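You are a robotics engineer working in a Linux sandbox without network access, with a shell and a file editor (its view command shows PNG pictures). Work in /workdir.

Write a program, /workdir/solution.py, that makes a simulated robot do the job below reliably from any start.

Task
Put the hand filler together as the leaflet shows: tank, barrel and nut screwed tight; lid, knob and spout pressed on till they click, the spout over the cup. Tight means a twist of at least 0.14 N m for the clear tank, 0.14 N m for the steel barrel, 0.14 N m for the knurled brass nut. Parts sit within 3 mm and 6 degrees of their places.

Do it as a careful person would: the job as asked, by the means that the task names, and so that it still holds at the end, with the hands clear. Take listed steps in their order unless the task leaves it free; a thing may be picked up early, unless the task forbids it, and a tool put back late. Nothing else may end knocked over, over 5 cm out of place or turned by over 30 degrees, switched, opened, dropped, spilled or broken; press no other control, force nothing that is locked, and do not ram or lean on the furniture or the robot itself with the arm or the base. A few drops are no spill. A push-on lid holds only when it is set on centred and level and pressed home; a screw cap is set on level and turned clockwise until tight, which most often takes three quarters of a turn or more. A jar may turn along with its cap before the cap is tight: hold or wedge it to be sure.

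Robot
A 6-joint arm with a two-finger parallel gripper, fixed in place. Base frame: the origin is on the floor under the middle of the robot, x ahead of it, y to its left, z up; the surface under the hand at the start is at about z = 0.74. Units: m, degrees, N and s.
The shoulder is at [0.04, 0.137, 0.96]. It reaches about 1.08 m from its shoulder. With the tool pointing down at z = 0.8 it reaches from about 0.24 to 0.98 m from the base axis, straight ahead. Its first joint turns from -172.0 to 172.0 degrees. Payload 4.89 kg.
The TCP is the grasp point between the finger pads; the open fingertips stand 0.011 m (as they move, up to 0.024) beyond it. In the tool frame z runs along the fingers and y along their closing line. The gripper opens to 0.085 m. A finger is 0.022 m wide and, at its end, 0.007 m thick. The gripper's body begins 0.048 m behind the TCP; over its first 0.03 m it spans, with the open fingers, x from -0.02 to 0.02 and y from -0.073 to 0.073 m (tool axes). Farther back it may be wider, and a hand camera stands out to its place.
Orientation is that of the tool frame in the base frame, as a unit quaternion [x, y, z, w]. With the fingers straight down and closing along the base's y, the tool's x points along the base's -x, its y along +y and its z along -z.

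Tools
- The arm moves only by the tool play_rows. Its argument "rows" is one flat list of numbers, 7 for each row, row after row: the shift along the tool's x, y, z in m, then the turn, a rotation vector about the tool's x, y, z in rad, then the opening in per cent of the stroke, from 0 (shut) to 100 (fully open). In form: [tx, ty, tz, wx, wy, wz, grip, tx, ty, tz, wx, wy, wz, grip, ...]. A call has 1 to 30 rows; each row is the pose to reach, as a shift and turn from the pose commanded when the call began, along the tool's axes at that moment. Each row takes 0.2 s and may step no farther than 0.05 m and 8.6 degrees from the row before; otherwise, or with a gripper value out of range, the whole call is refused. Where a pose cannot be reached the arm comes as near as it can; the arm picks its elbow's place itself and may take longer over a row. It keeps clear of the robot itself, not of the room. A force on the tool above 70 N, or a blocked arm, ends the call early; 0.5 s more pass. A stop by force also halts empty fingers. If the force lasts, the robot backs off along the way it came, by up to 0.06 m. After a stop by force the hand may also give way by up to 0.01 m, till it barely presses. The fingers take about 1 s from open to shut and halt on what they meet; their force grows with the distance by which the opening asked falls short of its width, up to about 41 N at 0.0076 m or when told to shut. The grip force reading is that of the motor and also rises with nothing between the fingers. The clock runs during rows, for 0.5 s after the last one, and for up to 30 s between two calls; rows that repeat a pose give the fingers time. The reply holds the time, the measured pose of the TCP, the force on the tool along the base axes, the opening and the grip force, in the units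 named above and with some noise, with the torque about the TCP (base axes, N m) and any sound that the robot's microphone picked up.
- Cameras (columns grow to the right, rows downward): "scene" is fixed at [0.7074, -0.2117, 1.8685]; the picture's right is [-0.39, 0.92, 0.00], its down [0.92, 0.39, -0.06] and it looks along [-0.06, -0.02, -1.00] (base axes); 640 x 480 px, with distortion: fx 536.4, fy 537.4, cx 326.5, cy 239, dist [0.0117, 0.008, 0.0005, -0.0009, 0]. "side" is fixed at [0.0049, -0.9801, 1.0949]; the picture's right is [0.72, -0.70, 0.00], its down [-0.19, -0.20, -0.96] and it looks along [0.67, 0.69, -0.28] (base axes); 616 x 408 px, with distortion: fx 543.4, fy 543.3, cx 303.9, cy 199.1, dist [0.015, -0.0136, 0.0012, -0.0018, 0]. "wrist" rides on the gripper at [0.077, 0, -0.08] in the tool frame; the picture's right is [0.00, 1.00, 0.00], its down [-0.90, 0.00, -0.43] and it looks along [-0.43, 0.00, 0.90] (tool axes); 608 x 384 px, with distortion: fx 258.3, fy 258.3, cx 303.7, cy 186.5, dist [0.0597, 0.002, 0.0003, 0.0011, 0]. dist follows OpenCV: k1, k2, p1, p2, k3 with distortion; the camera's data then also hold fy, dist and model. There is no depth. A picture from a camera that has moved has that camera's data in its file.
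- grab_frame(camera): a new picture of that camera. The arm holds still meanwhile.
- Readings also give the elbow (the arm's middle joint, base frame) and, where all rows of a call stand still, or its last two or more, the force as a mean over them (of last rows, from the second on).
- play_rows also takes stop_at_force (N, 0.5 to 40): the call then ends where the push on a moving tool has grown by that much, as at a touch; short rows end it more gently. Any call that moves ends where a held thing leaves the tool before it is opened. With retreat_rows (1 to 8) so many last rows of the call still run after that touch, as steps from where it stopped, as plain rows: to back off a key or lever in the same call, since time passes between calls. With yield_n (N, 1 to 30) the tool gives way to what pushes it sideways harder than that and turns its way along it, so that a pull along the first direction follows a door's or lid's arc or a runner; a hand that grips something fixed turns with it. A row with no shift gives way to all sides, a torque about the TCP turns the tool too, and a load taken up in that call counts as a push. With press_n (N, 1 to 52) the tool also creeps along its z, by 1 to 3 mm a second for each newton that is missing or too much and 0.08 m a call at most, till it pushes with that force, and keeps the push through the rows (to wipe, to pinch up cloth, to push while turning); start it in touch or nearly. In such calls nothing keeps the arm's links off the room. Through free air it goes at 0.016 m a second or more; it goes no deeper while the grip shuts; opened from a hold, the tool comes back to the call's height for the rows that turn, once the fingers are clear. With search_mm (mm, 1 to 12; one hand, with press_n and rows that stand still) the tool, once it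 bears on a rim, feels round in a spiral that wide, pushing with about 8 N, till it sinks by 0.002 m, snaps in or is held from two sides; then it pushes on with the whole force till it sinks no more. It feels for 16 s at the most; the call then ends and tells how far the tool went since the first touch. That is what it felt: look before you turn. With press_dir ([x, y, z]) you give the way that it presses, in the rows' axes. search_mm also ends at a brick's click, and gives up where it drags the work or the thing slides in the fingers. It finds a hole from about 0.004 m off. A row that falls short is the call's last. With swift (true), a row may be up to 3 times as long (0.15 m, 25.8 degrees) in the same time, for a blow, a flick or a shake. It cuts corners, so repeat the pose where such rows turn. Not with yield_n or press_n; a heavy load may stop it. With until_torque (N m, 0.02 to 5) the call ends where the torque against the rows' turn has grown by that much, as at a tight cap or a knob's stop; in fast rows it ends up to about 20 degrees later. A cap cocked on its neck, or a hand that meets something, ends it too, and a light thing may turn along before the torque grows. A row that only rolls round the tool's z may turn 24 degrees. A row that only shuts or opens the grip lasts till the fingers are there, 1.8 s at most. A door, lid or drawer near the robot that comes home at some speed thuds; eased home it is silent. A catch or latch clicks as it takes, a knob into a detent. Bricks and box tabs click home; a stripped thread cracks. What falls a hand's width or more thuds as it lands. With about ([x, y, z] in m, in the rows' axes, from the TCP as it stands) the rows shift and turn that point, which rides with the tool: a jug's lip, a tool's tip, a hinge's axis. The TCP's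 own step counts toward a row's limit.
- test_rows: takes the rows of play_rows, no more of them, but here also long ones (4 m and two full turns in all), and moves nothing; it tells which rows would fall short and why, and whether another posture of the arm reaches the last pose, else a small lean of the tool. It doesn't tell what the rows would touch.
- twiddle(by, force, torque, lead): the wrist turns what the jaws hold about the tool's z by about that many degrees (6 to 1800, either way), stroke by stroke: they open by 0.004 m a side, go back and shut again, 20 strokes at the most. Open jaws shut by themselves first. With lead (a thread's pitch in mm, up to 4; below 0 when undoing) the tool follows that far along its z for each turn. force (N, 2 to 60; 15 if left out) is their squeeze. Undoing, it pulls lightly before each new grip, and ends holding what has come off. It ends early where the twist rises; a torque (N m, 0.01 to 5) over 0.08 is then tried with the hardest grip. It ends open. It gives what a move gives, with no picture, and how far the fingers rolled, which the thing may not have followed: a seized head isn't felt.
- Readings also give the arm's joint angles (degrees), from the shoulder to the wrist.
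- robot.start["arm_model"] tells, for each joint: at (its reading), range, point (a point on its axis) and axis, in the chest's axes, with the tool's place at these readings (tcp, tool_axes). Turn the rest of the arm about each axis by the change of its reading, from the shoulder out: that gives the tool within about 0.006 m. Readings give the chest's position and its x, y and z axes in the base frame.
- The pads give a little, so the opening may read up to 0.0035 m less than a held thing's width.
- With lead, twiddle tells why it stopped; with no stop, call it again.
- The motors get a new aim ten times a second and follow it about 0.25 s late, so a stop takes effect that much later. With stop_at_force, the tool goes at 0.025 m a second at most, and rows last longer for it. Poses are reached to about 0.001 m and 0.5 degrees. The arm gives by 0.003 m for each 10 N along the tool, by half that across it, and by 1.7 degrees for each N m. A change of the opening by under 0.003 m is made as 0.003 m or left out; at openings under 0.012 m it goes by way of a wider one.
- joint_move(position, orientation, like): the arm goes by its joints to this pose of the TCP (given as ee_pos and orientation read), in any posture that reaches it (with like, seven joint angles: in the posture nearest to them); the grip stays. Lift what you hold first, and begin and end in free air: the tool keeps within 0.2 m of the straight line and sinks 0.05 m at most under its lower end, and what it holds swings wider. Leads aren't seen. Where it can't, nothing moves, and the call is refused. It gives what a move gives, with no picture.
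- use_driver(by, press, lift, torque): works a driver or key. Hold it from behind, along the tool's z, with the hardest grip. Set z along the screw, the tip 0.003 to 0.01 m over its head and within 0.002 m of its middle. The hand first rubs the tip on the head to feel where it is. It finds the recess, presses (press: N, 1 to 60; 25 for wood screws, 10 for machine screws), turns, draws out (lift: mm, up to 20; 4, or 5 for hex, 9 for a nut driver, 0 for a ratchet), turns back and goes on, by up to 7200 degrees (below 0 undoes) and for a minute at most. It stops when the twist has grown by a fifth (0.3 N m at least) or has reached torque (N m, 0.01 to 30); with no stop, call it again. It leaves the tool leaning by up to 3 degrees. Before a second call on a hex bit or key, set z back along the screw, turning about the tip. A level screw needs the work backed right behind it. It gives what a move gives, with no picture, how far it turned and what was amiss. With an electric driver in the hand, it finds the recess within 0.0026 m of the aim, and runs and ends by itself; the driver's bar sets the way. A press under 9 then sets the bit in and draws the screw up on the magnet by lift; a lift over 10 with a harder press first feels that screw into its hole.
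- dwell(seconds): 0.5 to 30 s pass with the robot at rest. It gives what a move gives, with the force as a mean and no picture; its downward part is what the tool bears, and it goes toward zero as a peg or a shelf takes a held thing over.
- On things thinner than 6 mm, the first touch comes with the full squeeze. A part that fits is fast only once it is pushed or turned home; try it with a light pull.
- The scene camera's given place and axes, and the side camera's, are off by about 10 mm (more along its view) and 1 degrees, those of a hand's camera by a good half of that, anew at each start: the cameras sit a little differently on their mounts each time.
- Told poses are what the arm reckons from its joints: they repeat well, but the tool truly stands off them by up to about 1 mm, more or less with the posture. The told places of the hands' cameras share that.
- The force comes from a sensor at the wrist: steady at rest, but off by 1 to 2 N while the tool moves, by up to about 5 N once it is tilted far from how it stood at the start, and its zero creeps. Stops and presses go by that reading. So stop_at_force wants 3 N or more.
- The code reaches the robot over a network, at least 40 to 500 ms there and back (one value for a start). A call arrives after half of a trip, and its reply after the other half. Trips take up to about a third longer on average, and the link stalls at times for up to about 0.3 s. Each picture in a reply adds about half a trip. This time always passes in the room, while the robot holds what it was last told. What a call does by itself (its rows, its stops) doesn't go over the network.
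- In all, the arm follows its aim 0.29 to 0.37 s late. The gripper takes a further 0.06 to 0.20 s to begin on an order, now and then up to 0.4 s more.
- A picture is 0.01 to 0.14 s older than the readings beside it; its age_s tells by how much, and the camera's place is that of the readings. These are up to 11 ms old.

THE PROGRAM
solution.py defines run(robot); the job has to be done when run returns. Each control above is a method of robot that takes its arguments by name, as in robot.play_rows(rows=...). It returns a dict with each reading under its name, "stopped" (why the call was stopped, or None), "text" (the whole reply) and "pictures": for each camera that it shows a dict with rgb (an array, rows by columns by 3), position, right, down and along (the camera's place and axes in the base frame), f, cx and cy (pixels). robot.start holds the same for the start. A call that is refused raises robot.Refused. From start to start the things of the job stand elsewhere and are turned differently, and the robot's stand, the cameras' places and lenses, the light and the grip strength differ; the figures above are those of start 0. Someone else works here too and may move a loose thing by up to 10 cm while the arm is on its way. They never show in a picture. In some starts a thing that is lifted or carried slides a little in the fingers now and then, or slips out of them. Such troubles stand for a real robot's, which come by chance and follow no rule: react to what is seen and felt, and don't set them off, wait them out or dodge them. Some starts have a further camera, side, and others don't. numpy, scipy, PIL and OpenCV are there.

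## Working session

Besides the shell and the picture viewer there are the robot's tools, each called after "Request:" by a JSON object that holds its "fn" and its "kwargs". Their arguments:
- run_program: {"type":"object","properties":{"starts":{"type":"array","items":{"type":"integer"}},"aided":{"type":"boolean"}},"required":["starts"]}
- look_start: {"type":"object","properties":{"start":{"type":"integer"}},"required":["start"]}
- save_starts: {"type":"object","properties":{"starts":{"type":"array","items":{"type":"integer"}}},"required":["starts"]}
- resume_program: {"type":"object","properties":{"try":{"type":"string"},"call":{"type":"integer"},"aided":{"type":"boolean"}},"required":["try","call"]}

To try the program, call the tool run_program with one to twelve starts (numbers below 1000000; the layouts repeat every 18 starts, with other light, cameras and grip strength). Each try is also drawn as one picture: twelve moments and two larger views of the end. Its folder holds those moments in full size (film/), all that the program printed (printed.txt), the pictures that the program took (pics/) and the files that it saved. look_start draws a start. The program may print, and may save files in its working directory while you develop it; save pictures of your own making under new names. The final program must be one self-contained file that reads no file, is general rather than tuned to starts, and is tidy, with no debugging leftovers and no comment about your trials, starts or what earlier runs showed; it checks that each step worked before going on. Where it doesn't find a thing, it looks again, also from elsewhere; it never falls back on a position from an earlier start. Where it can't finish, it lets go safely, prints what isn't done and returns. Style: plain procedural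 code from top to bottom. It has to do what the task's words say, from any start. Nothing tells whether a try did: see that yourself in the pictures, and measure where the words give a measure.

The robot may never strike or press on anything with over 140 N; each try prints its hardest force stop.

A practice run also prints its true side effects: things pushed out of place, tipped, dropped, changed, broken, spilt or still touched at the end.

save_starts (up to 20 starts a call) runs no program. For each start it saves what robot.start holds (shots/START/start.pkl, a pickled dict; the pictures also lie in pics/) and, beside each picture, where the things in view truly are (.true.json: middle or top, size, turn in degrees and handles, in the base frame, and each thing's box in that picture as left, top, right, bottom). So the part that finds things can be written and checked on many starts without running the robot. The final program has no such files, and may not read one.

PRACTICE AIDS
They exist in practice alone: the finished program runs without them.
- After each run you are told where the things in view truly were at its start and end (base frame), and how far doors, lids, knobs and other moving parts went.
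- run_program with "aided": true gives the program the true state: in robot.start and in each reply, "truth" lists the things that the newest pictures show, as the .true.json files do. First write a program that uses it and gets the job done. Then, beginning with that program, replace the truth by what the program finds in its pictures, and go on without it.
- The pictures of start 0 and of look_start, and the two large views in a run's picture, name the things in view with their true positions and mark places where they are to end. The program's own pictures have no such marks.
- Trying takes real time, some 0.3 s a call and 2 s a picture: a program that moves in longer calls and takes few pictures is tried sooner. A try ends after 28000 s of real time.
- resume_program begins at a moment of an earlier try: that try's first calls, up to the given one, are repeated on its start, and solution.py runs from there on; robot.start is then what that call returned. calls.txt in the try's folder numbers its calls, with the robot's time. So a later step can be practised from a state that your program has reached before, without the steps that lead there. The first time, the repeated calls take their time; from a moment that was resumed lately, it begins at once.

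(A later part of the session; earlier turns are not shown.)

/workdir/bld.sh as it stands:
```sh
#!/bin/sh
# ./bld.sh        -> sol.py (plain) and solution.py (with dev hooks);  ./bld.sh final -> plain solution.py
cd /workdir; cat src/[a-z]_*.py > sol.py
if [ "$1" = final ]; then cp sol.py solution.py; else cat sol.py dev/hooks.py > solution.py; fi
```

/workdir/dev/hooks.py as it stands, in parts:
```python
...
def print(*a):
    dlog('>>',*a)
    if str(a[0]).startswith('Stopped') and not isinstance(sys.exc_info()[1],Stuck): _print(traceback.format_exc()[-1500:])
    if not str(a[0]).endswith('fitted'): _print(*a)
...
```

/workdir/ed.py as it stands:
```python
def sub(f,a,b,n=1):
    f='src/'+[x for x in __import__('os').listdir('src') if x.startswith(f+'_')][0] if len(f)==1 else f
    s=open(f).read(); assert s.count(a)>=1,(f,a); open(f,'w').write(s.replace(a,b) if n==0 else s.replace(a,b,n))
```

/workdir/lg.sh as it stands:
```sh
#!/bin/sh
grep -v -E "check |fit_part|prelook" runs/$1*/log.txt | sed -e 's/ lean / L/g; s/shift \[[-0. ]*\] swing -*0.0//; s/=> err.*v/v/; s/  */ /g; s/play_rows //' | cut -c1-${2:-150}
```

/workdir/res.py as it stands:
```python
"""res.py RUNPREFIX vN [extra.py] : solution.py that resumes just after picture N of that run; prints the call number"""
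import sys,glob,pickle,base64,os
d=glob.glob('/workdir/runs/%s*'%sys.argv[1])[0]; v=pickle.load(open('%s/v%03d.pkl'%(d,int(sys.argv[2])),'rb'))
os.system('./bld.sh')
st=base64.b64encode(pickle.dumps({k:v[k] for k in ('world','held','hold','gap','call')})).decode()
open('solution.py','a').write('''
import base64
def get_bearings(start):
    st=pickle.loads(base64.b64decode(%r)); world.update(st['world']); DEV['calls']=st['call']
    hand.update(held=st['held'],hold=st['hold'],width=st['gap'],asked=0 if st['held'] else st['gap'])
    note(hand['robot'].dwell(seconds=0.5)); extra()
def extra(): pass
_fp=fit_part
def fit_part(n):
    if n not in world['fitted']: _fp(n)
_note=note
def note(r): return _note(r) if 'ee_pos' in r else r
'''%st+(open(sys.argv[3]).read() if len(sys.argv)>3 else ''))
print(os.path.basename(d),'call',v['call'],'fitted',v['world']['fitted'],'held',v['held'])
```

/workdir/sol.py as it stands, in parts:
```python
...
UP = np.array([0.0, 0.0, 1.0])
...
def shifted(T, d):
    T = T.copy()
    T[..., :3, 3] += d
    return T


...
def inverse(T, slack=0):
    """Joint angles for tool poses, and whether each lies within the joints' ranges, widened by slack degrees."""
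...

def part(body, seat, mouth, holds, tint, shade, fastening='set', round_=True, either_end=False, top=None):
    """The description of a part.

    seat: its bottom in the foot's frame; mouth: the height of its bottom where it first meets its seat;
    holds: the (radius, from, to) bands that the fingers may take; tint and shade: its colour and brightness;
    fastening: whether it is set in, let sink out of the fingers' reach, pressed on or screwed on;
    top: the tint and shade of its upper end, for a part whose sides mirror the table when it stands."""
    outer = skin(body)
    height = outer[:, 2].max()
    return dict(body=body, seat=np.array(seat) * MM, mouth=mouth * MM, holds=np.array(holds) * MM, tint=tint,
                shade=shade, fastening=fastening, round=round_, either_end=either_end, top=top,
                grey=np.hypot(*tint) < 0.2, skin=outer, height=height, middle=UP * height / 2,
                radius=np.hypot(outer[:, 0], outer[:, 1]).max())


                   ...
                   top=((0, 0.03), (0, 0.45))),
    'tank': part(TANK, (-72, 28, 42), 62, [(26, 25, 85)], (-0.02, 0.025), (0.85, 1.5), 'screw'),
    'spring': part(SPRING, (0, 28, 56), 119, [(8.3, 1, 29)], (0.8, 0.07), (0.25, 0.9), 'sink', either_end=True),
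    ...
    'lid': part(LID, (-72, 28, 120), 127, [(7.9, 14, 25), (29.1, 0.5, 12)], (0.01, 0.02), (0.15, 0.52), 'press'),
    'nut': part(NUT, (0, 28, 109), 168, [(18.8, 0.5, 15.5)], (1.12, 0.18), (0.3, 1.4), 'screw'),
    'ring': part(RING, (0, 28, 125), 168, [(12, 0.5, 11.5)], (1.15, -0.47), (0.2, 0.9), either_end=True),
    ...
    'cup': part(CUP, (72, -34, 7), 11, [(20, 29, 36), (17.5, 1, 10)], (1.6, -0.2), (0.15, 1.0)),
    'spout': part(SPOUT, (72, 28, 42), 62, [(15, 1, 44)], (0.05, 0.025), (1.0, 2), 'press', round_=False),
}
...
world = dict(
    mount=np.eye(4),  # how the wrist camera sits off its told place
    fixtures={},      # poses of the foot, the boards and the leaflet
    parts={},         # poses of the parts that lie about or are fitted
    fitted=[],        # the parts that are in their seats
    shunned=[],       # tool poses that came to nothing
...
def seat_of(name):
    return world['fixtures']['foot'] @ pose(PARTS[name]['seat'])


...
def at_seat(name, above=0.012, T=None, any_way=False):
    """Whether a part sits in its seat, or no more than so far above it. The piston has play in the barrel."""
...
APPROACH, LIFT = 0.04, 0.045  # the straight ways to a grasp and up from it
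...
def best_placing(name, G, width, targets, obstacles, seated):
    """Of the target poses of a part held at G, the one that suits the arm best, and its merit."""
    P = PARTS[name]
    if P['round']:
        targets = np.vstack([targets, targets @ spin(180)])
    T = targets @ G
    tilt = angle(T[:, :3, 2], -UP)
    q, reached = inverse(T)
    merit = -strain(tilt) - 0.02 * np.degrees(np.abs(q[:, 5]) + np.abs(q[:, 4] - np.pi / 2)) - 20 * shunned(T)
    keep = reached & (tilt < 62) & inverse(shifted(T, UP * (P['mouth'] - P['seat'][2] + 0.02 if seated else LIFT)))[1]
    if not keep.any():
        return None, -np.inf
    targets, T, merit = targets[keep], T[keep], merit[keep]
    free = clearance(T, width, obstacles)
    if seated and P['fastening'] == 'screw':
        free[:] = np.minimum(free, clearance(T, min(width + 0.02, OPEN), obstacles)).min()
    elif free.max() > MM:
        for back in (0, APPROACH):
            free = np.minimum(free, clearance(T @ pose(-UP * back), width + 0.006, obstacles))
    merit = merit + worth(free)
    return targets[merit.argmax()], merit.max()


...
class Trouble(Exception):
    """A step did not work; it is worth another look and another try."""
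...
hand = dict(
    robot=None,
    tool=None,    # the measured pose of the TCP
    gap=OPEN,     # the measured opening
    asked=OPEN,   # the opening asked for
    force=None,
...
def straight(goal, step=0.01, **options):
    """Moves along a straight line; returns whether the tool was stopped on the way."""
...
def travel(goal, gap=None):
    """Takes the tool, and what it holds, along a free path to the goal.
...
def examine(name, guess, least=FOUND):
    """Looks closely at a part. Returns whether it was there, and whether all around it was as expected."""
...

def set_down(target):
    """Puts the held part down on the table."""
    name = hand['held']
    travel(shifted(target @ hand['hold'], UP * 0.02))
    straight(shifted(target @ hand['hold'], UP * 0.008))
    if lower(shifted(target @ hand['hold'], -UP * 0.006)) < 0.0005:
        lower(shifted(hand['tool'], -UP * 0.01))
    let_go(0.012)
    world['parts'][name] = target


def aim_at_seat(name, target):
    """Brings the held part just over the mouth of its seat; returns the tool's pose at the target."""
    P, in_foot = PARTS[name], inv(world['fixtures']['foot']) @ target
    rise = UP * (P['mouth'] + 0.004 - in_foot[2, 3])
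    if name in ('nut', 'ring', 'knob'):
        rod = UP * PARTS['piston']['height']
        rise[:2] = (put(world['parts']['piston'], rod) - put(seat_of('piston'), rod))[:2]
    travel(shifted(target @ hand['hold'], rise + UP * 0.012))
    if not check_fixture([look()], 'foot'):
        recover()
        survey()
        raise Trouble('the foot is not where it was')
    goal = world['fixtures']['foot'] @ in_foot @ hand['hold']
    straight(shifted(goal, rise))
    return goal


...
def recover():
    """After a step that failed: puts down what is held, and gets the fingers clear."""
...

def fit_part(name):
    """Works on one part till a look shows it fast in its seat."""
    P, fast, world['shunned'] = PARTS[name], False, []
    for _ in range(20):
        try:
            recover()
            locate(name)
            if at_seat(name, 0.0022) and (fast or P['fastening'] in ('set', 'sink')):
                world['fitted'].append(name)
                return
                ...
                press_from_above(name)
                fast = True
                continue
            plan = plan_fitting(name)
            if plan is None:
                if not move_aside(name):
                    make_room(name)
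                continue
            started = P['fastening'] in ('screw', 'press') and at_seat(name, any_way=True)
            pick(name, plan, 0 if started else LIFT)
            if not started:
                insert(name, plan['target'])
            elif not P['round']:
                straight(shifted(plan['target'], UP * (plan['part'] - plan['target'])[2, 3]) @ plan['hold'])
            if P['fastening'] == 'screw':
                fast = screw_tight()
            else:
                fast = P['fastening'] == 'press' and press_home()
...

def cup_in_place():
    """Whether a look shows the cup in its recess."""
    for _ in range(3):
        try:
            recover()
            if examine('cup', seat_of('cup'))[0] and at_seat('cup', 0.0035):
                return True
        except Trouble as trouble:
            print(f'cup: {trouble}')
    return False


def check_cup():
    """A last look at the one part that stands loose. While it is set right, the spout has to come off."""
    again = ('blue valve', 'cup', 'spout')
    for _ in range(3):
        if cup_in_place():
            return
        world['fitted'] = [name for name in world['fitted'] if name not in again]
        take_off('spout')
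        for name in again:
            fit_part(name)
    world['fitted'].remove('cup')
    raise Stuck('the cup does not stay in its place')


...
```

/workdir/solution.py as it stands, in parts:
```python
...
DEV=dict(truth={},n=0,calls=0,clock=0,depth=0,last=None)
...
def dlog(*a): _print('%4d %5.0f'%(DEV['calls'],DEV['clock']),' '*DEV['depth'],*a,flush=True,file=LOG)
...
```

```bash
cd /workdir && python - <<'EOF'
import glob
from ed import sub as _sub
def sub(a,b):
    f=[f for f in glob.glob('src/*.py') if a in open(f).read()]; assert len(f)==1 and open(f[0]).read().count(a)==1,(a,f); _sub(f[0],a,b)
sub('''round_=True, either_end=False, top=None):''','''round_=True, either_end=False, top=None, covers=None):''')
sub('''def part(body, seat, mouth, holds, tint, shade, fastening='set', round_=True, either_end=False, top=None, covers=None):''',
    '''def part(body, seat, mouth, holds, tint, shade, fastening='set', round_=True, either_end=False, top=None,
         covers=None):''')
sub('''    top: the tint and shade of its upper end, for a part whose sides mirror the table when it stands."""''',
    '''    top: the tint and shade of its upper end, for a part whose sides mirror the table when it stands;
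    covers: the part under it that can be knocked out of its seat until this one is on."""''')
sub('''either_end=either_end, top=top,
''','''either_end=either_end, top=top, covers=covers,
''')
sub('''(0.85, 1.5), 'screw'),''','''(0.85, 1.5), 'screw', covers='yellow valve'),''')
sub('''(0.3, 1.4), 'screw'),''','''(0.3, 1.4), 'screw', covers='piston'),''')
sub('''(1.0, 2), 'press', round_=False),''','''(1.0, 2), 'press', round_=False,
                  covers='blue valve'),''')
sub('''    keep = reached & (tilt < 62) & inverse(shifted(T, UP * (P['mouth'] - P['seat'][2] + 0.02 if seated else LIFT)))[1]
''','''    keep = reached & (tilt < 62) & inverse(shifted(T, UP * (LIFT + seated * (P['mouth'] - P['seat'][2]))))[1]
''')
sub('''def set_down(target):
    """Puts the held part down on the table."""
    name = hand['held']
    travel(shifted(target @ hand['hold'], UP * 0.02))
    straight(shifted(target @ hand['hold'], UP * 0.008))
''','''def come_down(goal):
    """Brings the held part to the goal from straight above, since it may hang lower than it was taken.

    Returns whether it touched something on the way."""
    travel(shifted(goal, UP * 0.03))
    return straight(goal, 0.004, stop_at_force=5)


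def set_down(target):
    """Puts the held part down on the table."""
    name = hand['held']
    come_down(shifted(target @ hand['hold'], UP * 0.008))
''')
sub('''    travel(shifted(target @ hand['hold'], rise + UP * 0.012))
''','''    if come_down(shifted(target @ hand['hold'], rise + UP * 0.012)):
        straight(shifted(hand['tool'], UP * 0.03))
        raise Trouble(f'the {name} touched something well above its seat')
''')
sub('''def cup_in_place():
    """Whether a look shows the cup in its recess."""
    for _ in range(3):
        try:
            recover()
            if examine('cup', seat_of('cup'))[0] and at_seat('cup', 0.0035):
                return True
        except Trouble as trouble:
            print(f'cup: {trouble}')
    return False


''','')
sub('''        if cup_in_place():''','''        if in_place('cup'):''')
sub('''def fit_part(name):
''','''def in_place(name):
    """Whether a new look shows that a part which sits loose is still in its seat."""
    for _ in range(3):
        try:
            recover()
            if examine(name, seat_of(name))[0] and at_seat(name, 0.0035):
                return True
        except Trouble as trouble:
            print(f'{name}: {trouble}')
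    return False


def fit_part(name):
''')
sub('''            started = P['fastening'] in ('screw', 'press') and at_seat(name, any_way=True)
''','''            aside = np.linalg.norm((world['parts'][name] - seat_of(name))[:2, 3]) > 0.04
            if P['covers'] and aside and not in_place(P['covers']):
                print(f"{P['covers']}: no longer in its seat")
                world['fitted'].remove(P['covers'])
                fit_part(P['covers'])
                continue
            started = P['fastening'] in ('screw', 'press') and at_seat(name, any_way=True)
''')
EOF
cat src/[a-z]_*.py > sol.py; awk 'length>120{print FILENAME":"FNR}' sol.py; python -c "import sol"; python res.py 047_start36 170; sed -n 660,675p runs/047_start36/calls.txt | cut -c1-140
```

```text
047_start36 call 665 fitted ['blue valve', 'yellow valve', 'barrel', 'tank', 'spring', 'strainer', 'piston', 'lid', 'nut', 'ring', 'knob', 'cup'] held None
660 2011.6 s play_rows
661 2011.8 s grab_frame
662 2017.4 s play_rows
663 2017.7 s grab_frame
664 2023.6 s play_rows
665 2023.9 s grab_frame
666 2025.5 s play_rows
667 2027.8 s play_rows
668 2029.7 s play_rows
669 2032.0 s play_rows
670 2036.7 s play_rows
671 2041.4 s play_rows
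672 2041.6 s grab_frame
673 2043.3 s play_rows
674 2045.1 s play_rows
675 2048.0 s play_rows
```

```bash
cd /workdir && python res.py 047_start36 172
```

```text
047_start36 call 687 fitted ['blue valve', 'yellow valve', 'barrel', 'tank', 'spring', 'strainer', 'piston', 'lid', 'nut', 'ring', 'knob', 'cup'] held None
```

Request:
{"fn": "resume_program", "kwargs": {"try": "047_start36", "call": 687, "aided": true}}

```text
start 36: the program ran to its end; ended at 2474 s after 140 calls; force stops 0; side effects: none; picture: runs/048_start36/film.png
truly, at the start (base frame, m): filler foot middle [0.623, -0.283, 0.766], turned 134.0 degrees; yellow valve middle [0.535, 0.077, 0.749], turned 103.0 degrees; blue valve middle [0.597, -0.68, 0.755], turned 59.0 degrees; green strainer middle [0.771, -0.007, 0.776], turned -118.0 degrees; brass spring middle [0.835, -0.656, 0.765], turned 125.0 degrees; piston middle [0.782, -0.611, 0.789], turned -89.0 degrees; red stop ring middle [0.724, -0.499, 0.752], turned 24.0 degrees; orange drip cup middle [0.65, -0.05, 0.764], turned -21.0 degrees; clear tank middle [0.801, 0.116, 0.772], turned 137.0 degrees; black tank lid middle [0.652, 0.054, 0.759], turned -176.0 degrees; steel barrel middle [0.77, -0.575, 0.762], turned -69.0 degrees; knurled brass nut middle [0.499, -0.505, 0.748], turned 86.0 degrees; black palm knob middle [0.531, -0.721, 0.751], turned 30.0 degrees; white spout middle [0.687, -0.693, 0.756], turned -30.0 degrees
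truly, at the end (base frame, m): filler foot middle [0.623, -0.283, 0.766], turned 134.0 degrees; yellow valve middle [0.654, -0.355, 0.792], turned 9.0 degrees; blue valve middle [0.553, -0.252, 0.792], turned 97.0 degrees; green strainer middle [0.653, -0.354, 0.836], turned -149.0 degrees; brass spring middle [0.603, -0.303, 0.811], turned 40.0 degrees; piston middle [0.603, -0.303, 0.867], turned 56.0 degrees; red stop ring middle [0.603, -0.303, 0.871], turned 67.0 degrees; orange drip cup middle [0.597, -0.208, 0.765], turned -153.0 degrees; clear tank middle [0.654, -0.354, 0.825], turned 55.0 degrees; black tank lid middle [0.654, -0.354, 0.873], turned 151.0 degrees; steel barrel middle [0.603, -0.303, 0.821], turned 88.0 degrees; knurled brass nut middle [0.603, -0.303, 0.857], turned -90.0 degrees; black palm knob middle [0.603, -0.303, 0.907], turned 96.0 degrees; white spout middle [0.572, -0.234, 0.805], turned 133.0 degrees; filler parts board middle [0.696, 0.026, 0.749], turned -93.0 degrees; hand filler leaflet middle [0.956, -0.27, 0.873], turned -90.0 degrees
blue valve: no longer in its seat
The hand filler is together.
END calls 827 clock 2473.7 cpu 57 fitted 13
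```

```bash
cd /workdir; ./lg.sh 048 140; awk '/fit_part piston/,/piston: fitted/' runs/047_start44/log.txt | sed -e 's/ lean / L/g; s/  */ /g; s/play_rows //' | cut -c1-150 | head -40
```

```text
 688 2090 >> blue valve: fitted
 688 2090 >> yellow valve: fitted
 688 2090 >> barrel: fitted
 688 2090 >> tank: fitted
 688 2090 >> spring: fitted
 688 2090 >> strainer: fitted
 688 2090 >> piston: fitted
 688 2090 >> lid: fitted
 688 2090 >> nut: fitted
 688 2090 >> ring: fitted
 688 2090 >> knob: fitted
 688 2090 >> cup: fitted
 692 2097 study -> spout 0.06 err [-7.5 19.5 2.3] L92/90 v2 
 692 2097 study -> spout 0.30 err [-0.2 -0.1 0.9] L90/90 v2 
 692 2097 plan_fitting -> None 
 692 2097 plan_standing -> merit -5.8 slant 55 tilt 35>55 side 7.5 tipz 15.2 r 0.55 tgt L0 
 699 2120 pick -> gap 29.0 F [-0.5 1.7 -0.3] 
 703 2132 ~ stopped in row 6: touch F [-0.5 1.5 2.1] gap 29.0 
 703 2132 lower -> left 7.4 F [-0.5 1.5 2.1] 
 710 2150 study -> spout 0.38 err [ 0.6 -0.5 0.1] L0/0 v5 
 710 2150 plan_fitting -> merit 10.1 slant 0 tilt 0>0 side 7.5 tipz 18.2 r 0.56 tgt L0 
 715 2168 study -> blue valve 0.00 err [-42.6 14.3 2.1] L179/90 v7 
 715 2168 study -> blue valve 0.18 err [ 0.6 0.2 -0.3] L91/90 v7 
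 720 2184 study -> blue valve 0.19 err [ 0.7 0.1 -0.6] L92/90 v9 
 720 2184 study -> blue valve 0.19 err [ 0.8 0.3 -0.7] L92/90 v9 
 725 2199 study -> blue valve 0.00 err [-43.1 14.1 2.7] L180/90 v11 
 725 2199 study -> blue valve 0.17 err [ 0.5 0.3 -0.6] L91/90 v11 
 730 2215 study -> blue valve 0.20 err [ 0.6 0.1 -1. ] L91/90 v13 
 730 2215 study -> blue valve 0.20 err [ 0.6 0.2 -1. ] L91/90 v13 
 735 2230 study -> blue valve 0.00 err [-42.8 14. 2.4] L180/90 v15 
 735 2230 study -> blue valve 0.18 err [ 0.7 0.3 -0. ] L92/90 v15 
 740 2245 study -> blue valve 0.21 err [ 0.9 0.2 -0.9] L90/90 v17 
 740 2245 study -> blue valve 0.20 err [ 0.9 0.2 -1. ] L90/90 v17 
 740 2245 >> blue valve: no longer in its seat
 745 2261 study -> blue valve 0.22 err [ 0.5 0.3 -0.1] L89/90 v19 
 745 2261 plan_fitting -> None 
 745 2261 plan_standing -> merit -24.0 slant 45 tilt 44>45 side 3.0 tipz 9.8 r 0.58 tgt L0 
 752 2282 pick -> gap 14.7 F [-2.6 2.3 0.9] 
 756 2297 ~ stopped in row 7: touch F [-0.9 1.5 2. ] gap 14.7 
 756 2297 lower -> left 6.7 F [-0.9 1.5 2. ] 
 763 2315 study -> blue valve 0.28 err [-0.2 -0.6 -1. ] L0/0 v22 
 763 2315 plan_fitting -> merit 3.2 slant 0 tilt 0>0 side 7.5 tipz 11.7 r 0.66 tgt L0 
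 769 2329 pick -> gap 14.7 F [-0.4 0.9 -0.2] 
 774 2342 aim_at_seat -> hold err [ 0.2 0.1 -1.1] L0/1 v24 
 775 2344 ~ stopped in row 5: touch F [-0.2 1.2 0.5] gap 14.7 
 775 2344 lower -> left 9.4 F [-0.2 1.2 0.5] 
 776 2347 ~ F [-0.5 1.2 3.4] gap 14.7 z 819.1
 783 2363 study -> blue valve 0.31 err [-0.3 -0.1 -0.3] L0/0 v26 
 783 2363 locate -> off seat [-0.3 0.7 -0.8] 
 787 2374 study -> spout 0.32 err [ 0.9 -0.8 -0.3] L0/0 v28 
 787 2374 plan_fitting -> merit 10.1 slant 0 tilt 0>0 side 7.5 tipz 18.2 r 0.56 tgt L0 
 792 2390 study -> blue valve 0.29 err [-0.2 -0.2 -0.3] L0/0 v30 
 799 2408 pick -> gap 30.1 F [-0.4 1.2 -0.9] 
 804 2422 aim_at_seat -> hold err [ 1.2 0.4 -0.3] L0/0 v32 
 805 2425 ~ stopped in row 12: touch F [-0.1 0.7 -0.7] gap 30.1 
 805 2425 lower -> left 8.3 F [-0.1 0.7 -0.7] 
 806 2428 ~ F [0. 1.3 3.5] gap 30.1 z 825.6
 811 2435 ~ ['heard: snap'] F [ 0.6 3.1 14.9] gap 30.1 
 813 2438 press_home -> True F [2.3 1.4 5. ] 
 821 2455 study -> spout 0.28 err [-1.1 0.6 -1.2] L0/0 v34 
 821 2455 locate -> off seat [ 0.9 -0. -0.9] 
 821 2455 >> spout: fitted
 826 2470 study -> cup 0.58 err [ 0.2 -0.2 0.7] L0/0 v36 
 826 2470 >> The hand filler is together.
 827 2474 >> END calls 827 clock 2473.7 cpu 57 fitted 13
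 282 920 fit_part piston
 286 934 check fittings board 0.59 shift [-0.2 0.2 -0. ] err [ 0.7 -0.7 0.3]
 286 934 study -> spout 0.19 err [ 1. -1.2 0.9] L92/90 v80 
 286 934 study -> piston 0.06 err [ 137. -138.4 28.9] L14/83 v80 
 286 934 study -> piston 0.07 err [ 184.6 -217.7 -0.7] L94/83 v80 
 286 934 study -> piston 0.08 err [ 59.4 -77.5 33.4] L0/83 v80 
 286 934 survey (0,)
 302 971 check foot 0.60 shift [-0.1 -0.2 0.3] err [ 0.9 -0.8 -0.1]
 302 971 find_fixture -> parts board 0.54 err [ 1.8 -0.5 -0. ] (7s)
 302 971 find_fixture -> fittings board 0.56 (8s)
 302 971 find_parts -> cup:2 lid:3 ring:2 nut:2 knob:3 spout:3 piston:4 (27s)
 306 1013 check fittings board 0.54 shift [-0.2 -0.1 0.5] err [ 0.8 -0.8 0.5]
 306 1013 study -> ring 0.29 err [ 0.7 -0.5 0.5] L91/90 v90 
 306 1013 study -> piston 0.10 err [-0.4 -2.1 -3.3] L91/83 v90 
 306 1013 study -> piston 0.15 err [-42.5 -18.7 -0. ] L92/83 v90 
 306 1013 study -> piston 0.14 err [ 3.8 -1.4 -4.7] L91/83 v90 
 310 1032 check fittings board 0.52 shift [-0.5 0.1 0.3] err [ 0.3 -0.7 0.8]
 310 1032 study -> ring 0.40 err [-0.4 -0.6 1.3] L88/90 v92 
 310 1032 study -> piston 0.11 err [-42.3 -18.6 -0. ] L90/83 v92 
 310 1032 study -> piston 0.13 err [ 1.1 -0.4 -6.5] L89/83 v92 
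 310 1032 study -> piston 0.12 err [ 1.1 -0.1 -6.6] L89/83 v92 
 314 1049 study -> piston 0.05 err [476.7 -45.8 -5.9] L92/83 v94 
 314 1049 study -> piston 0.07 err [464.2 67.5 -6.4] L93/83 v94 
 314 1049 study -> piston 0.06 err [462.3 -74.9 -6.5] L92/83 v94 
 318 1067 check fittings board 0.55 shift [ 0.2 0.2 -0.4] err [ 0.5 -0.5 0.4]
 318 1067 study -> spout 0.31 err [ 0.8 -1.6 1.8] L91/90 v96 
 318 1067 study -> piston 0.07 err [ 140.1 -157.2 28.5] L16/83 v96 
 318 1067 study -> piston 0.06 err [ 41.6 -38.5 0.2] L91/83 v96 
 318 1067 study -> piston 0.12 err [157.5 -96.1 31.2] L0/83 v96 
 322 1089 check foot 0.56 shift [ 0.6 0.2 -0.5] err [ 1.5 -0.6 -0.6]
 322 1089 study -> piston 0.04 err [ -2.6 158.2 119. ] L15/83 v98 
 322 1089 study -> piston 0.17 err [-1.3 12.7 24.2] L30/83 v98 
 326 1103 check fittings board 0.57 shift [0. 0.1 0.1] err [ 0.5 -0.5 0.5]
 326 1103 study -> ring 0.21 err [ 0.3 -0.3 1. ] L89/90 v100 
 326 1103 study -> piston 0.17 err [-1. 6.3 19. ] L45/83 v100 
 326 1103 study -> piston 0.11 err [ 1.4 -2.8 -2.2] L88/83 v100 
 326 1103 study -> piston 0.14 err [ 2.9 -1.6 -5.6] L92/83 v100 
 326 1103 plan_fitting -> None 
 326 1103 plan_standing -> merit 6.6 slant 45 tilt 0>45 side 7.5 tipz 34.5 r 0.64 tgt L0 
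 329 1124 prelook 0.26 shift [0.1 0. 0. ] err [-0.9 6.3 21.5] L45/83 v101
```

```bash
cd /workdir && ./bld.sh && cat > dev/slide.py <<'EOF'

# ---- DEV: the first insertion of some parts is made with the part 25 mm lower than believed
_ins=insert; SLID=set()
def insert(name,target):
    odd=int(abs(hand['robot'].start['pictures']['scene']['position'][0])*1e6)%2
    if name not in SLID and name in ('yellow valve','barrel','tank','piston','lid','nut','knob','cup','spout'):
        SLID.add(name); hand['hold']=shifted(hand['hold'],np.array([0.004*odd,0.003*odd,-0.025])); dlog('FAKE SLIDE',name,odd)
    return _ins(name,target)
EOF
cat dev/slide.py >> solution.py
```

```text
(no output)
```

Request:
{"fn": "run_program", "kwargs": {"starts": [41,46,48], "aided": true}}

```text
start 41: the program ran to its end; ended at 1459 s after 522 calls; force stops 0; side effects: none; picture: runs/049_start41/film.png
truly, at the start (base frame, m): filler foot middle [0.658, -0.262, 0.766], turned 174.0 degrees; yellow valve middle [0.531, 0.112, 0.755], turned 153.0 degrees; blue valve middle [0.513, -0.52, 0.755], turned 31.0 degrees; green strainer middle [0.688, 0.013, 0.776], turned -67.0 degrees; brass spring middle [0.612, -0.526, 0.761], turned -70.0 degrees; piston middle [0.718, -0.575, 0.789], turned -90.0 degrees; red stop ring middle [0.647, -0.661, 0.752], turned -11.0 degrees; orange drip cup middle [0.612, -0.066, 0.764], turned 144.0 degrees; clear tank middle [0.701, 0.111, 0.788], turned -87.0 degrees; black tank lid middle [0.602, 0.064, 0.759], turned -72.0 degrees; steel barrel middle [0.831, -0.527, 0.756], turned 3.0 degrees; knurled brass nut middle [0.525, -0.583, 0.754], turned 83.0 degrees; black palm knob middle [0.418, -0.444, 0.751], turned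 107.0 degrees; white spout middle [0.748, -0.642, 0.756], turned -81.0 degrees
truly, at the end (base frame, m): filler foot middle [0.658, -0.262, 0.766], turned 174.0 degrees; yellow valve middle [0.727, -0.297, 0.792], turned 124.0 degrees; blue valve middle [0.584, -0.282, 0.792], turned -11.0 degrees; green strainer middle [0.726, -0.296, 0.836], turned -90.0 degrees; brass spring middle [0.656, -0.29, 0.811], turned -45.0 degrees; piston middle [0.655, -0.29, 0.867], turned -74.0 degrees; red stop ring middle [0.655, -0.29, 0.871], turned 6.0 degrees; orange drip cup middle [0.589, -0.22, 0.765], turned 131.0 degrees; clear tank middle [0.727, -0.297, 0.825], turned 69.0 degrees; black tank lid middle [0.727, -0.297, 0.873], turned -79.0 degrees; steel barrel middle [0.655, -0.29, 0.821], turned -24.0 degrees; knurled brass nut middle [0.655, -0.29, 0.857], turned -110.0 degrees; black palm knob middle [0.655, -0.29, 0.907], turned 172.0 degrees; white spout middle [0.586, -0.257, 0.805], turned 175.0 degrees; filler parts board middle [0.634, 0.042, 0.749], turned -87.0 degrees; hand filler leaflet middle [0.909, -0.263, 0.873], turned -92.0 degrees
barrel: the barrel touched something well above its seat
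piston: the piston did not go into its seat
lid: the lid touched something well above its seat
knob: the knob did not go into its seat
cup: the cup touched something well above its seat
The hand filler is together.
END calls 522 clock 1458.7 cpu 151 fitted 13

start 46: the program ran to its end; ended at 1621 s after 550 calls; force stops 0; side effects: none; picture: runs/049_start46/film.png
truly, at the start (base frame, m): filler foot middle [0.584, -0.194, 0.766], turned 5.0 degrees; yellow valve middle [0.516, 0.084, 0.755], turned -40.0 degrees; blue valve middle [0.507, -0.572, 0.755], turned -2.0 degrees; green strainer middle [0.739, 0.085, 0.776], turned 16.0 degrees; brass spring middle [0.756, -0.61, 0.765], turned -58.0 degrees; piston middle [0.724, -0.479, 0.789], turned -92.0 degrees; red stop ring middle [0.64, -0.62, 0.746], turned -48.0 degrees; orange drip cup middle [0.649, 0.008, 0.764], turned -126.0 degrees; clear tank middle [0.715, 0.156, 0.788], turned -94.0 degrees; black tank lid middle [0.588, 0.105, 0.759], turned -62.0 degrees; steel barrel middle [0.741, -0.434, 0.763], turned -176.0 degrees; knurled brass nut middle [0.474, -0.372, 0.748], turned -153.0 degrees; black palm knob middle [0.562, -0.52, 0.757], turned 113.0 degrees; white spout middle [0.695, -0.558, 0.768], turned -92.0 degrees; filler fittings board middle [0.639, -0.475, 0.755], turned -92.0 degrees
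truly, at the end (base frame, m): filler foot middle [0.584, -0.193, 0.766], turned 5.0 degrees; yellow valve middle [0.509, -0.172, 0.792], turned -36.0 degrees; blue valve middle [0.653, -0.159, 0.792], turned 30.0 degrees; green strainer middle [0.509, -0.171, 0.836], turned -25.0 degrees; brass spring middle [0.581, -0.165, 0.811], turned -45.0 degrees; piston middle [0.581, -0.166, 0.867], turned -87.0 degrees; red stop ring middle [0.581, -0.166, 0.871], turned 17.0 degrees; orange drip cup middle [0.659, -0.22, 0.765], turned 169.0 degrees; clear tank middle [0.51, -0.172, 0.825], turned 55.0 degrees; black tank lid middle [0.51, -0.172, 0.873], turned -60.0 degrees; steel barrel middle [0.581, -0.165, 0.821], turned -76.0 degrees; knurled brass nut middle [0.581, -0.165, 0.857], turned 7.0 degrees; black palm knob middle [0.582, -0.166, 0.907], turned -166.0 degrees; white spout middle [0.655, -0.184, 0.805], turned 5.0 degrees; filler fittings board middle [0.639, -0.475, 0.755], turned -92.0 degrees; hand filler leaflet middle [0.917, -0.157, 0.873], turned -91.0 degrees
yellow valve: the yellow valve touched something well above its seat
barrel: the barrel touched something well above its seat
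piston: the piston touched something well above its seat
lid: the lid touched something well above its seat
knob: the knob did not go into its seat
cup: the cup touched something well above its seat
The hand filler is together.
END calls 550 clock 1620.9 cpu 165 fitted 13

start 48: the program ran to its end; ended at 2010 s after 699 calls; force stops 0; side effects: none; picture: runs/049_start48/film.png
truly, at the start (base frame, m): filler foot middle [0.603, -0.198, 0.766], turned -73.0 degrees; yellow valve middle [0.481, 0.019, 0.755], turned 178.0 degrees; blue valve middle [0.359, -0.545, 0.749], turned 17.0 degrees; green strainer middle [0.656, -0.002, 0.776], turned -146.0 degrees; brass spring middle [0.752, -0.486, 0.762], turned -18.0 degrees; piston middle [0.718, -0.475, 0.789], turned -90.0 degrees; red stop ring middle [0.762, -0.33, 0.746], turned -112.0 degrees; orange drip cup middle [0.585, 0.11, 0.764], turned -77.0 degrees; clear tank middle [0.812, 0.074, 0.765], turned -6.0 degrees; black tank lid middle [0.584, 0.18, 0.759], turned -102.0 degrees; steel barrel middle [0.743, -0.388, 0.761], turned -145.0 degrees; knurled brass nut middle [0.529, -0.451, 0.754], turned 125.0 degrees; black palm knob middle [0.529, -0.578, 0.757], turned 162.0 degrees; white spout middle [0.627, -0.541, 0.756], turned 7.0 degrees; filler fittings board middle [0.633, -0.475, 0.755], turned -90.0 degrees; hand filler leaflet middle [0.913, -0.149, 0.873], turned -93.0 degrees
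truly, at the end (base frame, m): filler foot middle [0.603, -0.197, 0.766], turned -73.0 degrees; yellow valve middle [0.61, -0.12, 0.792], turned 161.0 degrees; blue valve middle [0.651, -0.258, 0.792], turned 64.0 degrees; green strainer middle [0.608, -0.12, 0.836], turned -161.0 degrees; brass spring middle [0.63, -0.19, 0.811], turned 151.0 degrees; piston middle [0.63, -0.19, 0.867], turned -83.0 degrees; red stop ring middle [0.63, -0.19, 0.871], turned -47.0 degrees; orange drip cup middle [0.591, -0.277, 0.765], turned -122.0 degrees; clear tank middle [0.609, -0.12, 0.825], turned -47.0 degrees; black tank lid middle [0.609, -0.12, 0.873], turned -87.0 degrees; steel barrel middle [0.63, -0.189, 0.821], turned 167.0 degrees; knurled brass nut middle [0.63, -0.189, 0.857], turned -39.0 degrees; black palm knob middle [0.63, -0.19, 0.907], turned -133.0 degrees; white spout middle [0.626, -0.266, 0.805], turned -73.0 degrees; filler fittings board middle [0.633, -0.475, 0.755], turned -90.0 degrees; hand filler leaflet middle [0.915, -0.149, 0.873], turned -94.0 degrees
barrel: the barrel left the fingers
barrel: the barrel left the fingers
tank: the tank did not go into its seat
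spring: the spring is not where it was
piston: the piston did not go into its seat
lid: the lid touched something well above its seat
lid: the lid left the fingers
knob: the knob did not go into its seat
cup: the cup touched something well above its seat
The hand filler is together.
END calls 699 clock 2010.2 cpu 245 fitted 13
```

```bash
cd /workdir; for s in 41 46 48; do echo == $s; awk '/FAKE SLIDE (tank|nut|spout|knob|yellow)/{p=1} p&&/~|FAKE|>>|lower/{print} /locate -> off|>> /{p=0}' runs/049_start$s/log.txt | sed -e 's/ lean / L/g; s/  */ /g; s/play_rows //; s/the twist at the wrist rose to the torque asked for/TORQUE/' | cut -c1-120 | grep -v "stopped in row.*touch"; done | head -90
```

```text
== 41
 60 145 FAKE SLIDE yellow valve 0
 65 156 lower -> left 25.0 F [-1.4 -0.5 5. ] 
 66 159 ~ F [-1.4 -0.7 3.5] gap 14.9 z 816.5
 67 164 ~ stopped in row 10: it sank and bears again, or is held from two sides F [-1.2 -0.4 1.1] gap 14.9 [0.0009, -0.0
 68 166 lower -> left 25.2 F [-0.6 -0.6 0.3] 
 69 168 ~ F [-1.1 -0.3 2.9] gap 14.9 z 816.6
 151 439 FAKE SLIDE tank 0
 156 449 lower -> left 35.3 F [-1.2 -0.6 0.4] 
 157 452 ~ F [-1.2 -0.3 2.8] gap 51.6 z 869.7
 158 457 ~ stopped in row 10: it sank and bears again, or is held from two sides F [-0.1 -1.3 1. ] gap 51.6 [-0.0002, 0.
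 159 458 lower -> left 35.3 F [-0.6 -1. 0.3] 
 160 460 ~ F [-1.1 -0.6 3.2] gap 51.6 z 869.7
 161 532 ~ twiddle TORQUE F [-0.9 -0.4 -0.1] gap 65.3 895.0 
 322 918 FAKE SLIDE nut 0
 328 933 lower -> left 37.1 F [-1. -1.1 0.4] 
 329 936 ~ F [-0.8 -0.4 2.8] gap 36.7 z 888.9
 330 940 ~ stopped in row 10: it sank and bears again, or is held from two sides F [-0.1 -0.9 -0.3] gap 36.7 [-0.0003, 0
 331 942 lower -> left 36.9 F [-0.8 -1.3 -0.3] 
 332 944 ~ F [-1.6 -0.5 2. ] gap 36.7 z 888.8
 333 1016 ~ twiddle TORQUE F [-0.9 -0.3 -0.2] gap 55.2 894.0 
 370 1102 FAKE SLIDE knob 0
 375 1114 ~ ['heard: snap'] F [-1. -0.4 15.5] gap 33.1 
 376 1115 lower -> left 27.1 F [-0.7 -0.3 0.7] 
 377 1117 ~ F [ 0.5 -1. 3.6] gap 33.1 z 922.9
 378 1134 ~ F [-7.2 -0.4 8.9] gap 32.9 [0.0016, -0.0011, -0.0003] z 922.5
 379 1136 lower -> left 26.9 F [-4.9 -1.5 2.7] 
 380 1138 ~ F [-2.1 0. 4.5] gap 32.9 z 922.8
 382 1141 >> knob: the knob did not go into its seat
 492 1389 FAKE SLIDE spout 0
 497 1399 lower -> left 29.0 F [-1.9 0.6 -0.2] 
 498 1402 ~ F [-2.5 0.8 4.1] gap 29.5 z 824.9
 499 1408 ~ stopped in row 10: it sank and bears again, or is held from two sides F [-0.3 0.7 0.6] gap 29.5 [-0.0013, -0
 500 1409 lower -> left 29.2 F [-0.8 0.4 0.2] 
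 501 1412 ~ F [-0.9 0.8 3.8] gap 29.5 z 825.1
 506 1419 ~ ['heard: snap'] F [-2.5 5. 14. ] gap 29.5 
== 46
 60 156 FAKE SLIDE yellow valve 0
 63 163 >> yellow valve: the yellow valve touched something well above its seat
 200 588 FAKE SLIDE tank 0
 206 602 lower -> left 36.5 F [-1.3 0. 2. ] 
 207 604 ~ F [-1.1 -0.1 3. ] gap 51.6 z 870.3
 208 609 ~ stopped in row 10: it sank and bears again, or is held from two sides F [ 0.1 -0.9 0.5] gap 51.6 [-0.0002, 0.
 209 611 lower -> left 36.5 F [-0.3 -0.3 0.7] 
 210 614 ~ F [-0.8 0.1 3.1] gap 51.6 z 870.3
 211 686 ~ twiddle TORQUE F [ 0.2 0. -0.3] gap 64.8 893.0 
 364 1076 FAKE SLIDE nut 0
 370 1093 lower -> left 35.5 F [-0.7 -0.7 -0.9] 
 371 1096 ~ F [-0.6 0. 2.9] gap 36.9 z 886.9
 372 1101 ~ stopped in row 10: it sank and bears again, or is held from two sides F [ 0.3 -1.2 -0.1] gap 36.9 [0.0, 0.00
 373 1103 lower -> left 34.9 F [-0.4 -0.8 -0.5] 
 374 1106 ~ F [-1.1 -0.4 4.4] gap 36.9 z 886.7
 375 1181 ~ twiddle TORQUE F [-0.4 -0.7 -0.8] gap 55.2 903.0 
 414 1284 FAKE SLIDE knob 0
 419 1296 ~ ['heard: snap'] F [ 0. 0.2 19.3] gap 33.2 
 420 1297 lower -> left 27.5 F [-0.6 -0.3 2.6] 
 421 1300 ~ F [ 0. -0.1 5. ] gap 33.2 z 923.3
 422 1317 ~ F [-12.4 -11.6 9.3] gap 33.2 [0.0021, 0.0019, -0.0001] z 923.2
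 423 1319 lower -> left 27.5 F [-1.5 -0.9 0.7] 
 424 1322 ~ F [-1.9 -0.9 4.3] gap 33.2 z 923.2
 426 1325 >> knob: the knob did not go into its seat
 519 1543 FAKE SLIDE spout 0
 525 1557 lower -> left 28.6 F [-1.5 -0.2 0.8] 
 526 1560 ~ F [-1.9 0.4 4.7] gap 29.6 z 824.6
 527 1567 ~ stopped in row 10: it sank and bears again, or is held from two sides F [0.3 0.3 0.5] gap 29.6 [-0.0013, -0.
 528 1568 lower -> left 28.9 F [-0.2 -0.2 0.2] 
 529 1571 ~ F [-0.8 -0.2 3.7] gap 29.6 z 824.9
 534 1578 ~ ['heard: snap'] F [-2. 3.7 13.6] gap 29.6 
== 48
 61 148 FAKE SLIDE yellow valve 0
 66 156 lower -> left 24.6 F [ 0. -0.4 1.2] 
 67 159 ~ F [-0.2 -0.4 3.4] gap 14.7 z 816.2
 68 166 ~ stopped in row 10: it sank and bears again, or is held from two sides F [-1.2 -0.4 0.8] gap 14.7 [0.0012, -0.0
 69 167 lower -> left 25.0 F [-0.3 -0.2 0.2] 
 70 170 ~ F [-1.8 0.1 5.2] gap 14.7 z 816.6
 248 734 FAKE SLIDE tank 0
 254 747 lower -> left 34.0 F [ 1. 0.4 -2.3] 
 255 750 ~ F [-0.6 -1.5 4.3] gap 50.0 z 868.2
 256 764 ~ F [-0.9 -3.1 5.7] gap 50.0 [-0.0055, 0.0057, -0.0002] z 867.9
 257 765 lower -> left 33.7 F [ 0. -2.3 0.2] 
 258 768 ~ F [ 0. -1.7 3.1] gap 50.0 z 867.8
 260 771 >> tank: the tank did not go into its seat
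 480 1410 FAKE SLIDE nut 0
 485 1424 lower -> left 35.9 F [-0.3 -0.3 0.7] 
 486 1427 ~ F [ 0. -0.5 3.2] gap 36.7 z 887.9
 487 1433 ~ stopped in row 10: it sank and bears again, or is held from two sides F [0.8 0.2 1.5] gap 36.7 [-0.0001, 0.0
 488 1434 lower -> left 35.9 F [ 0.3 -0.1 1. ] 
 489 1437 ~ F [-0.3 0.1 3.3] gap 36.7 z 887.9
 490 1512 ~ twiddle TORQUE F [-0.3 -0.2 -0.5] gap 55.3 890.0 
 528 1602 FAKE SLIDE knob 0
```

```bash
cd /workdir && python - <<'EOF'
import glob
from ed import sub as _sub
def sub(a,b):
    f=[f for f in glob.glob('src/*.py') if a in open(f).read()]; assert len(f)==1 and open(f[0]).read().count(a)==1,(a,f); _sub(f[0],a,b)
sub('''    straight(shifted(goal, rise))
''','''    straight(shifted(goal, rise), 0.004, stop_at_force=5)
''')
EOF
awk '/fit_part knob/,/knob: fitted/' runs/049_start41/log.txt | sed -e 's/ lean / L/g; s/  */ /g; s/play_rows //' | cut -c1-130 | grep -v "check " | head -40
```

```text
 360 1080 fit_part knob
 364 1091 study -> knob 0.41 err [0.2 0.4 0.1] L1/0 v92 
 364 1091 plan_fitting -> merit 10.3 slant 0 tilt 1>0 side 7.5 tipz 4.4 r 0.57 tgt L0 
 366 1095 prelook 0.52 shift [ 0.6 -0.5 0. ] err [ 0.9 -0. -0.1] L1/0 v93
 370 1102 pick -> gap 33.1 F [-1.5 0. -1. ] 
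 370 1102 FAKE SLIDE knob 0
 375 1114 ~ ['heard: snap'] F [-1. -0.4 15.5] gap 33.1 
 375 1114 aim_at_seat -> hold err [ 0.3 0.8 24.7] L0/1 v94 
 376 1115 ~ stopped in row 3: touch F [-0.7 -0.3 0.7] gap 33.1 
 376 1115 lower -> left 27.1 F [-0.7 -0.3 0.7] 
 377 1117 ~ F [ 0.5 -1. 3.6] gap 33.1 z 922.9
 378 1134 ~ F [-7.2 -0.4 8.9] gap 32.9 [0.0016, -0.0011, -0.0003] z 922.5
 379 1136 ~ stopped in row 3: touch F [-4.9 -1.5 2.7] gap 32.9 
 379 1136 lower -> left 26.9 F [-4.9 -1.5 2.7] 
 380 1138 ~ F [-2.1 0. 4.5] gap 32.9 z 922.8
 382 1141 >> knob: the knob did not go into its seat
 383 1146 ~ ['heard: pop'] F [-0.8 -0.2 -0.3] gap 32.9 
 385 1151 ~ stopped in row 6: touch F [-0.9 0.2 0.7] gap 32.9 
 386 1152 ~ stopped in row 2: touch F [-0.9 0.2 0.3] gap 32.9 
 386 1152 lower -> left 29.6 F [-0.9 0.2 0.3] 
 392 1163 study -> knob 0.47 err [ 0.8 0.5 -0.3] L1/0 v96 
 392 1163 plan_fitting -> merit 10.3 slant 0 tilt 1>0 side 7.5 tipz 4.4 r 0.54 tgt L0 
 395 1172 prelook 0.52 shift [ 0.2 -0.2 -0. ] err [ 1. 0.3 -0.2] L1/0 v97
 399 1180 pick -> gap 34.0 F [-0.8 -0.1 -1.1] 
 403 1189 aim_at_seat -> hold err [ 0.4 0.2 -0.3] L0/1 v98 
 404 1192 ~ stopped in row 11: touch F [-1.4 0.2 0.5] gap 34.0 
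 404 1192 lower -> left 4.6 F [-1.4 0.2 0.5] 
 411 1201 ~ ['heard: snap'] F [-1.4 0.7 14.5] gap 34.0 
 413 1203 press_home -> True F [-0.4 -0.5 6.2] 
 419 1214 study -> knob 0.38 err [-0.1 0.4 0.3] L0/0 v100 
 419 1214 locate -> off seat [0.4 1. 0.4] 
 419 1214 >> knob: fitted
```

```bash
cd /workdir && python res.py 049_start41 92 dev/slide.py
```

```text
049_start41 call 364 fitted ['blue valve', 'yellow valve', 'barrel', 'tank', 'spring', 'strainer', 'piston', 'lid', 'nut', 'ring'] held None
```

Request:
{"fn": "resume_program", "kwargs": {"try": "049_start41", "call": 364, "aided": true}}

```text
start 41: the program ran to its end; ended at 1127 s after 18 calls; force stops 0; side effects: none; picture: runs/050_start41/film.png
truly, at the start (base frame, m): filler foot middle [0.658, -0.262, 0.766], turned 174.0 degrees; yellow valve middle [0.531, 0.112, 0.755], turned 153.0 degrees; blue valve middle [0.513, -0.52, 0.755], turned 31.0 degrees; green strainer middle [0.688, 0.013, 0.776], turned -67.0 degrees; brass spring middle [0.612, -0.526, 0.761], turned -70.0 degrees; piston middle [0.718, -0.575, 0.789], turned -90.0 degrees; red stop ring middle [0.647, -0.661, 0.752], turned -11.0 degrees; orange drip cup middle [0.612, -0.066, 0.764], turned 144.0 degrees; clear tank middle [0.701, 0.111, 0.788], turned -87.0 degrees; black tank lid middle [0.602, 0.064, 0.759], turned -72.0 degrees; steel barrel middle [0.831, -0.527, 0.756], turned 3.0 degrees; knurled brass nut middle [0.525, -0.583, 0.754], turned 83.0 degrees; black palm knob middle [0.418, -0.444, 0.751], turned 107.0 degrees; white spout middle [0.748, -0.642, 0.756], turned -81.0 degrees
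truly, at the end (base frame, m): filler foot middle [0.658, -0.262, 0.766], turned 174.0 degrees; yellow valve middle [0.727, -0.297, 0.792], turned 124.0 degrees; blue valve middle [0.584, -0.282, 0.792], turned -11.0 degrees; green strainer middle [0.726, -0.296, 0.836], turned -90.0 degrees; brass spring middle [0.656, -0.289, 0.811], turned -44.0 degrees; piston middle [0.655, -0.289, 0.867], turned -71.0 degrees; red stop ring middle [0.655, -0.289, 0.871], turned 7.0 degrees; orange drip cup middle [0.612, -0.066, 0.764], turned 144.0 degrees; clear tank middle [0.727, -0.297, 0.825], turned 69.0 degrees; black tank lid middle [0.727, -0.297, 0.873], turned -79.0 degrees; steel barrel middle [0.655, -0.29, 0.821], turned -24.0 degrees; knurled brass nut middle [0.655, -0.29, 0.857], turned -110.0 degrees; black palm knob middle [0.365, -0.446, 0.751], turned 108.0 degrees; white spout middle [0.748, -0.642, 0.756], turned -81.0 degrees; filler fittings board middle [0.633, -0.575, 0.755], turned -90.0 degrees
Traceback (most recent call last):
  File "solution.py", line 1769, in run
    fit_part(name)
    ~~~~~~~~^^^^^^
  File "solution.py", line 1874, in fit_part
    if n not in world['fitted']: _fp(n)
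                                 ~~~^^^
  File "solution.py", line 1821, in g
    try: r=f(*a,**k)
           ~^^^^^^^^
  File "solution.py", line 1709, in fit_part
    insert(name, plan['target'])
    ~~~~~~^^^^^^^^^^^^^^^^^^^^^^
  File "solution.py", line 1881, in insert
    odd=int(abs(hand['robot'].start['pictures']['scene']['position'][0])*1e6)%2
                ~~~~~~~~~~~~~~~~~~~~~~~~~~~~~~~^^^^^^^^^
KeyError: 'scene'

Stopped: 'scene'. Not done: knob, cup, spout
END calls 382 clock 1126.5 cpu 3 fitted 10
```

```bash
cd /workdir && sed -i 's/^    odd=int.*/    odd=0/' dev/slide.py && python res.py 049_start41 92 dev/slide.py
```

```text
049_start41 call 364 fitted ['blue valve', 'yellow valve', 'barrel', 'tank', 'spring', 'strainer', 'piston', 'lid', 'nut', 'ring'] held None
```

Request:
{"fn": "resume_program", "kwargs": {"try": "049_start41", "call": 364, "aided": true}}

```text
start 41: the program ran to its end; ended at 1476 s after 165 calls; force stops 0; side effects: none; picture: runs/051_start41/film.png
truly, at the start (base frame, m): filler foot middle [0.658, -0.262, 0.766], turned 174.0 degrees; yellow valve middle [0.531, 0.112, 0.755], turned 153.0 degrees; blue valve middle [0.513, -0.52, 0.755], turned 31.0 degrees; green strainer middle [0.688, 0.013, 0.776], turned -67.0 degrees; brass spring middle [0.612, -0.526, 0.761], turned -70.0 degrees; piston middle [0.718, -0.575, 0.789], turned -90.0 degrees; red stop ring middle [0.647, -0.661, 0.752], turned -11.0 degrees; orange drip cup middle [0.612, -0.066, 0.764], turned 144.0 degrees; clear tank middle [0.701, 0.111, 0.788], turned -87.0 degrees; black tank lid middle [0.602, 0.064, 0.759], turned -72.0 degrees; steel barrel middle [0.831, -0.527, 0.756], turned 3.0 degrees; knurled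 brass nut middle [0.525, -0.583, 0.754], turned 83.0 degrees; black palm knob middle [0.418, -0.444, 0.751], turned 107.0 degrees; white spout middle [0.748, -0.642, 0.756], turned -81.0 degrees
truly, at the end (base frame, m): filler foot middle [0.658, -0.262, 0.766], turned 174.0 degrees; blue valve middle [0.584, -0.282, 0.792], turned -11.0 degrees; green strainer middle [0.726, -0.296, 0.836], turned -90.0 degrees; piston middle [0.655, -0.289, 0.867], turned -60.0 degrees; red stop ring middle [0.655, -0.29, 0.871], turned 4.0 degrees; orange drip cup middle [0.589, -0.22, 0.765], turned 122.0 degrees; clear tank middle [0.727, -0.297, 0.825], turned 69.0 degrees; black tank lid middle [0.727, -0.297, 0.873], turned -79.0 degrees; steel barrel middle [0.655, -0.29, 0.821], turned -24.0 degrees; knurled brass nut middle [0.655, -0.29, 0.857], turned -110.0 degrees; black palm knob middle [0.655, -0.289, 0.907], turned 167.0 degrees; white spout middle [0.586, -0.257, 0.805], turned 173.0 degrees; filler parts board middle [0.634, 0.042, 0.749], turned -87.0 degrees; hand filler leaflet middle [0.909, -0.263, 0.873], turned -92.0 degrees; filler fittings board middle [0.633, -0.575, 0.755], turned -90.0 degrees
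knob: the knob did not go into its seat
cup: the cup touched something well above its seat
The hand filler is together.
END calls 529 clock 1475.9 cpu 29 fitted 13
```

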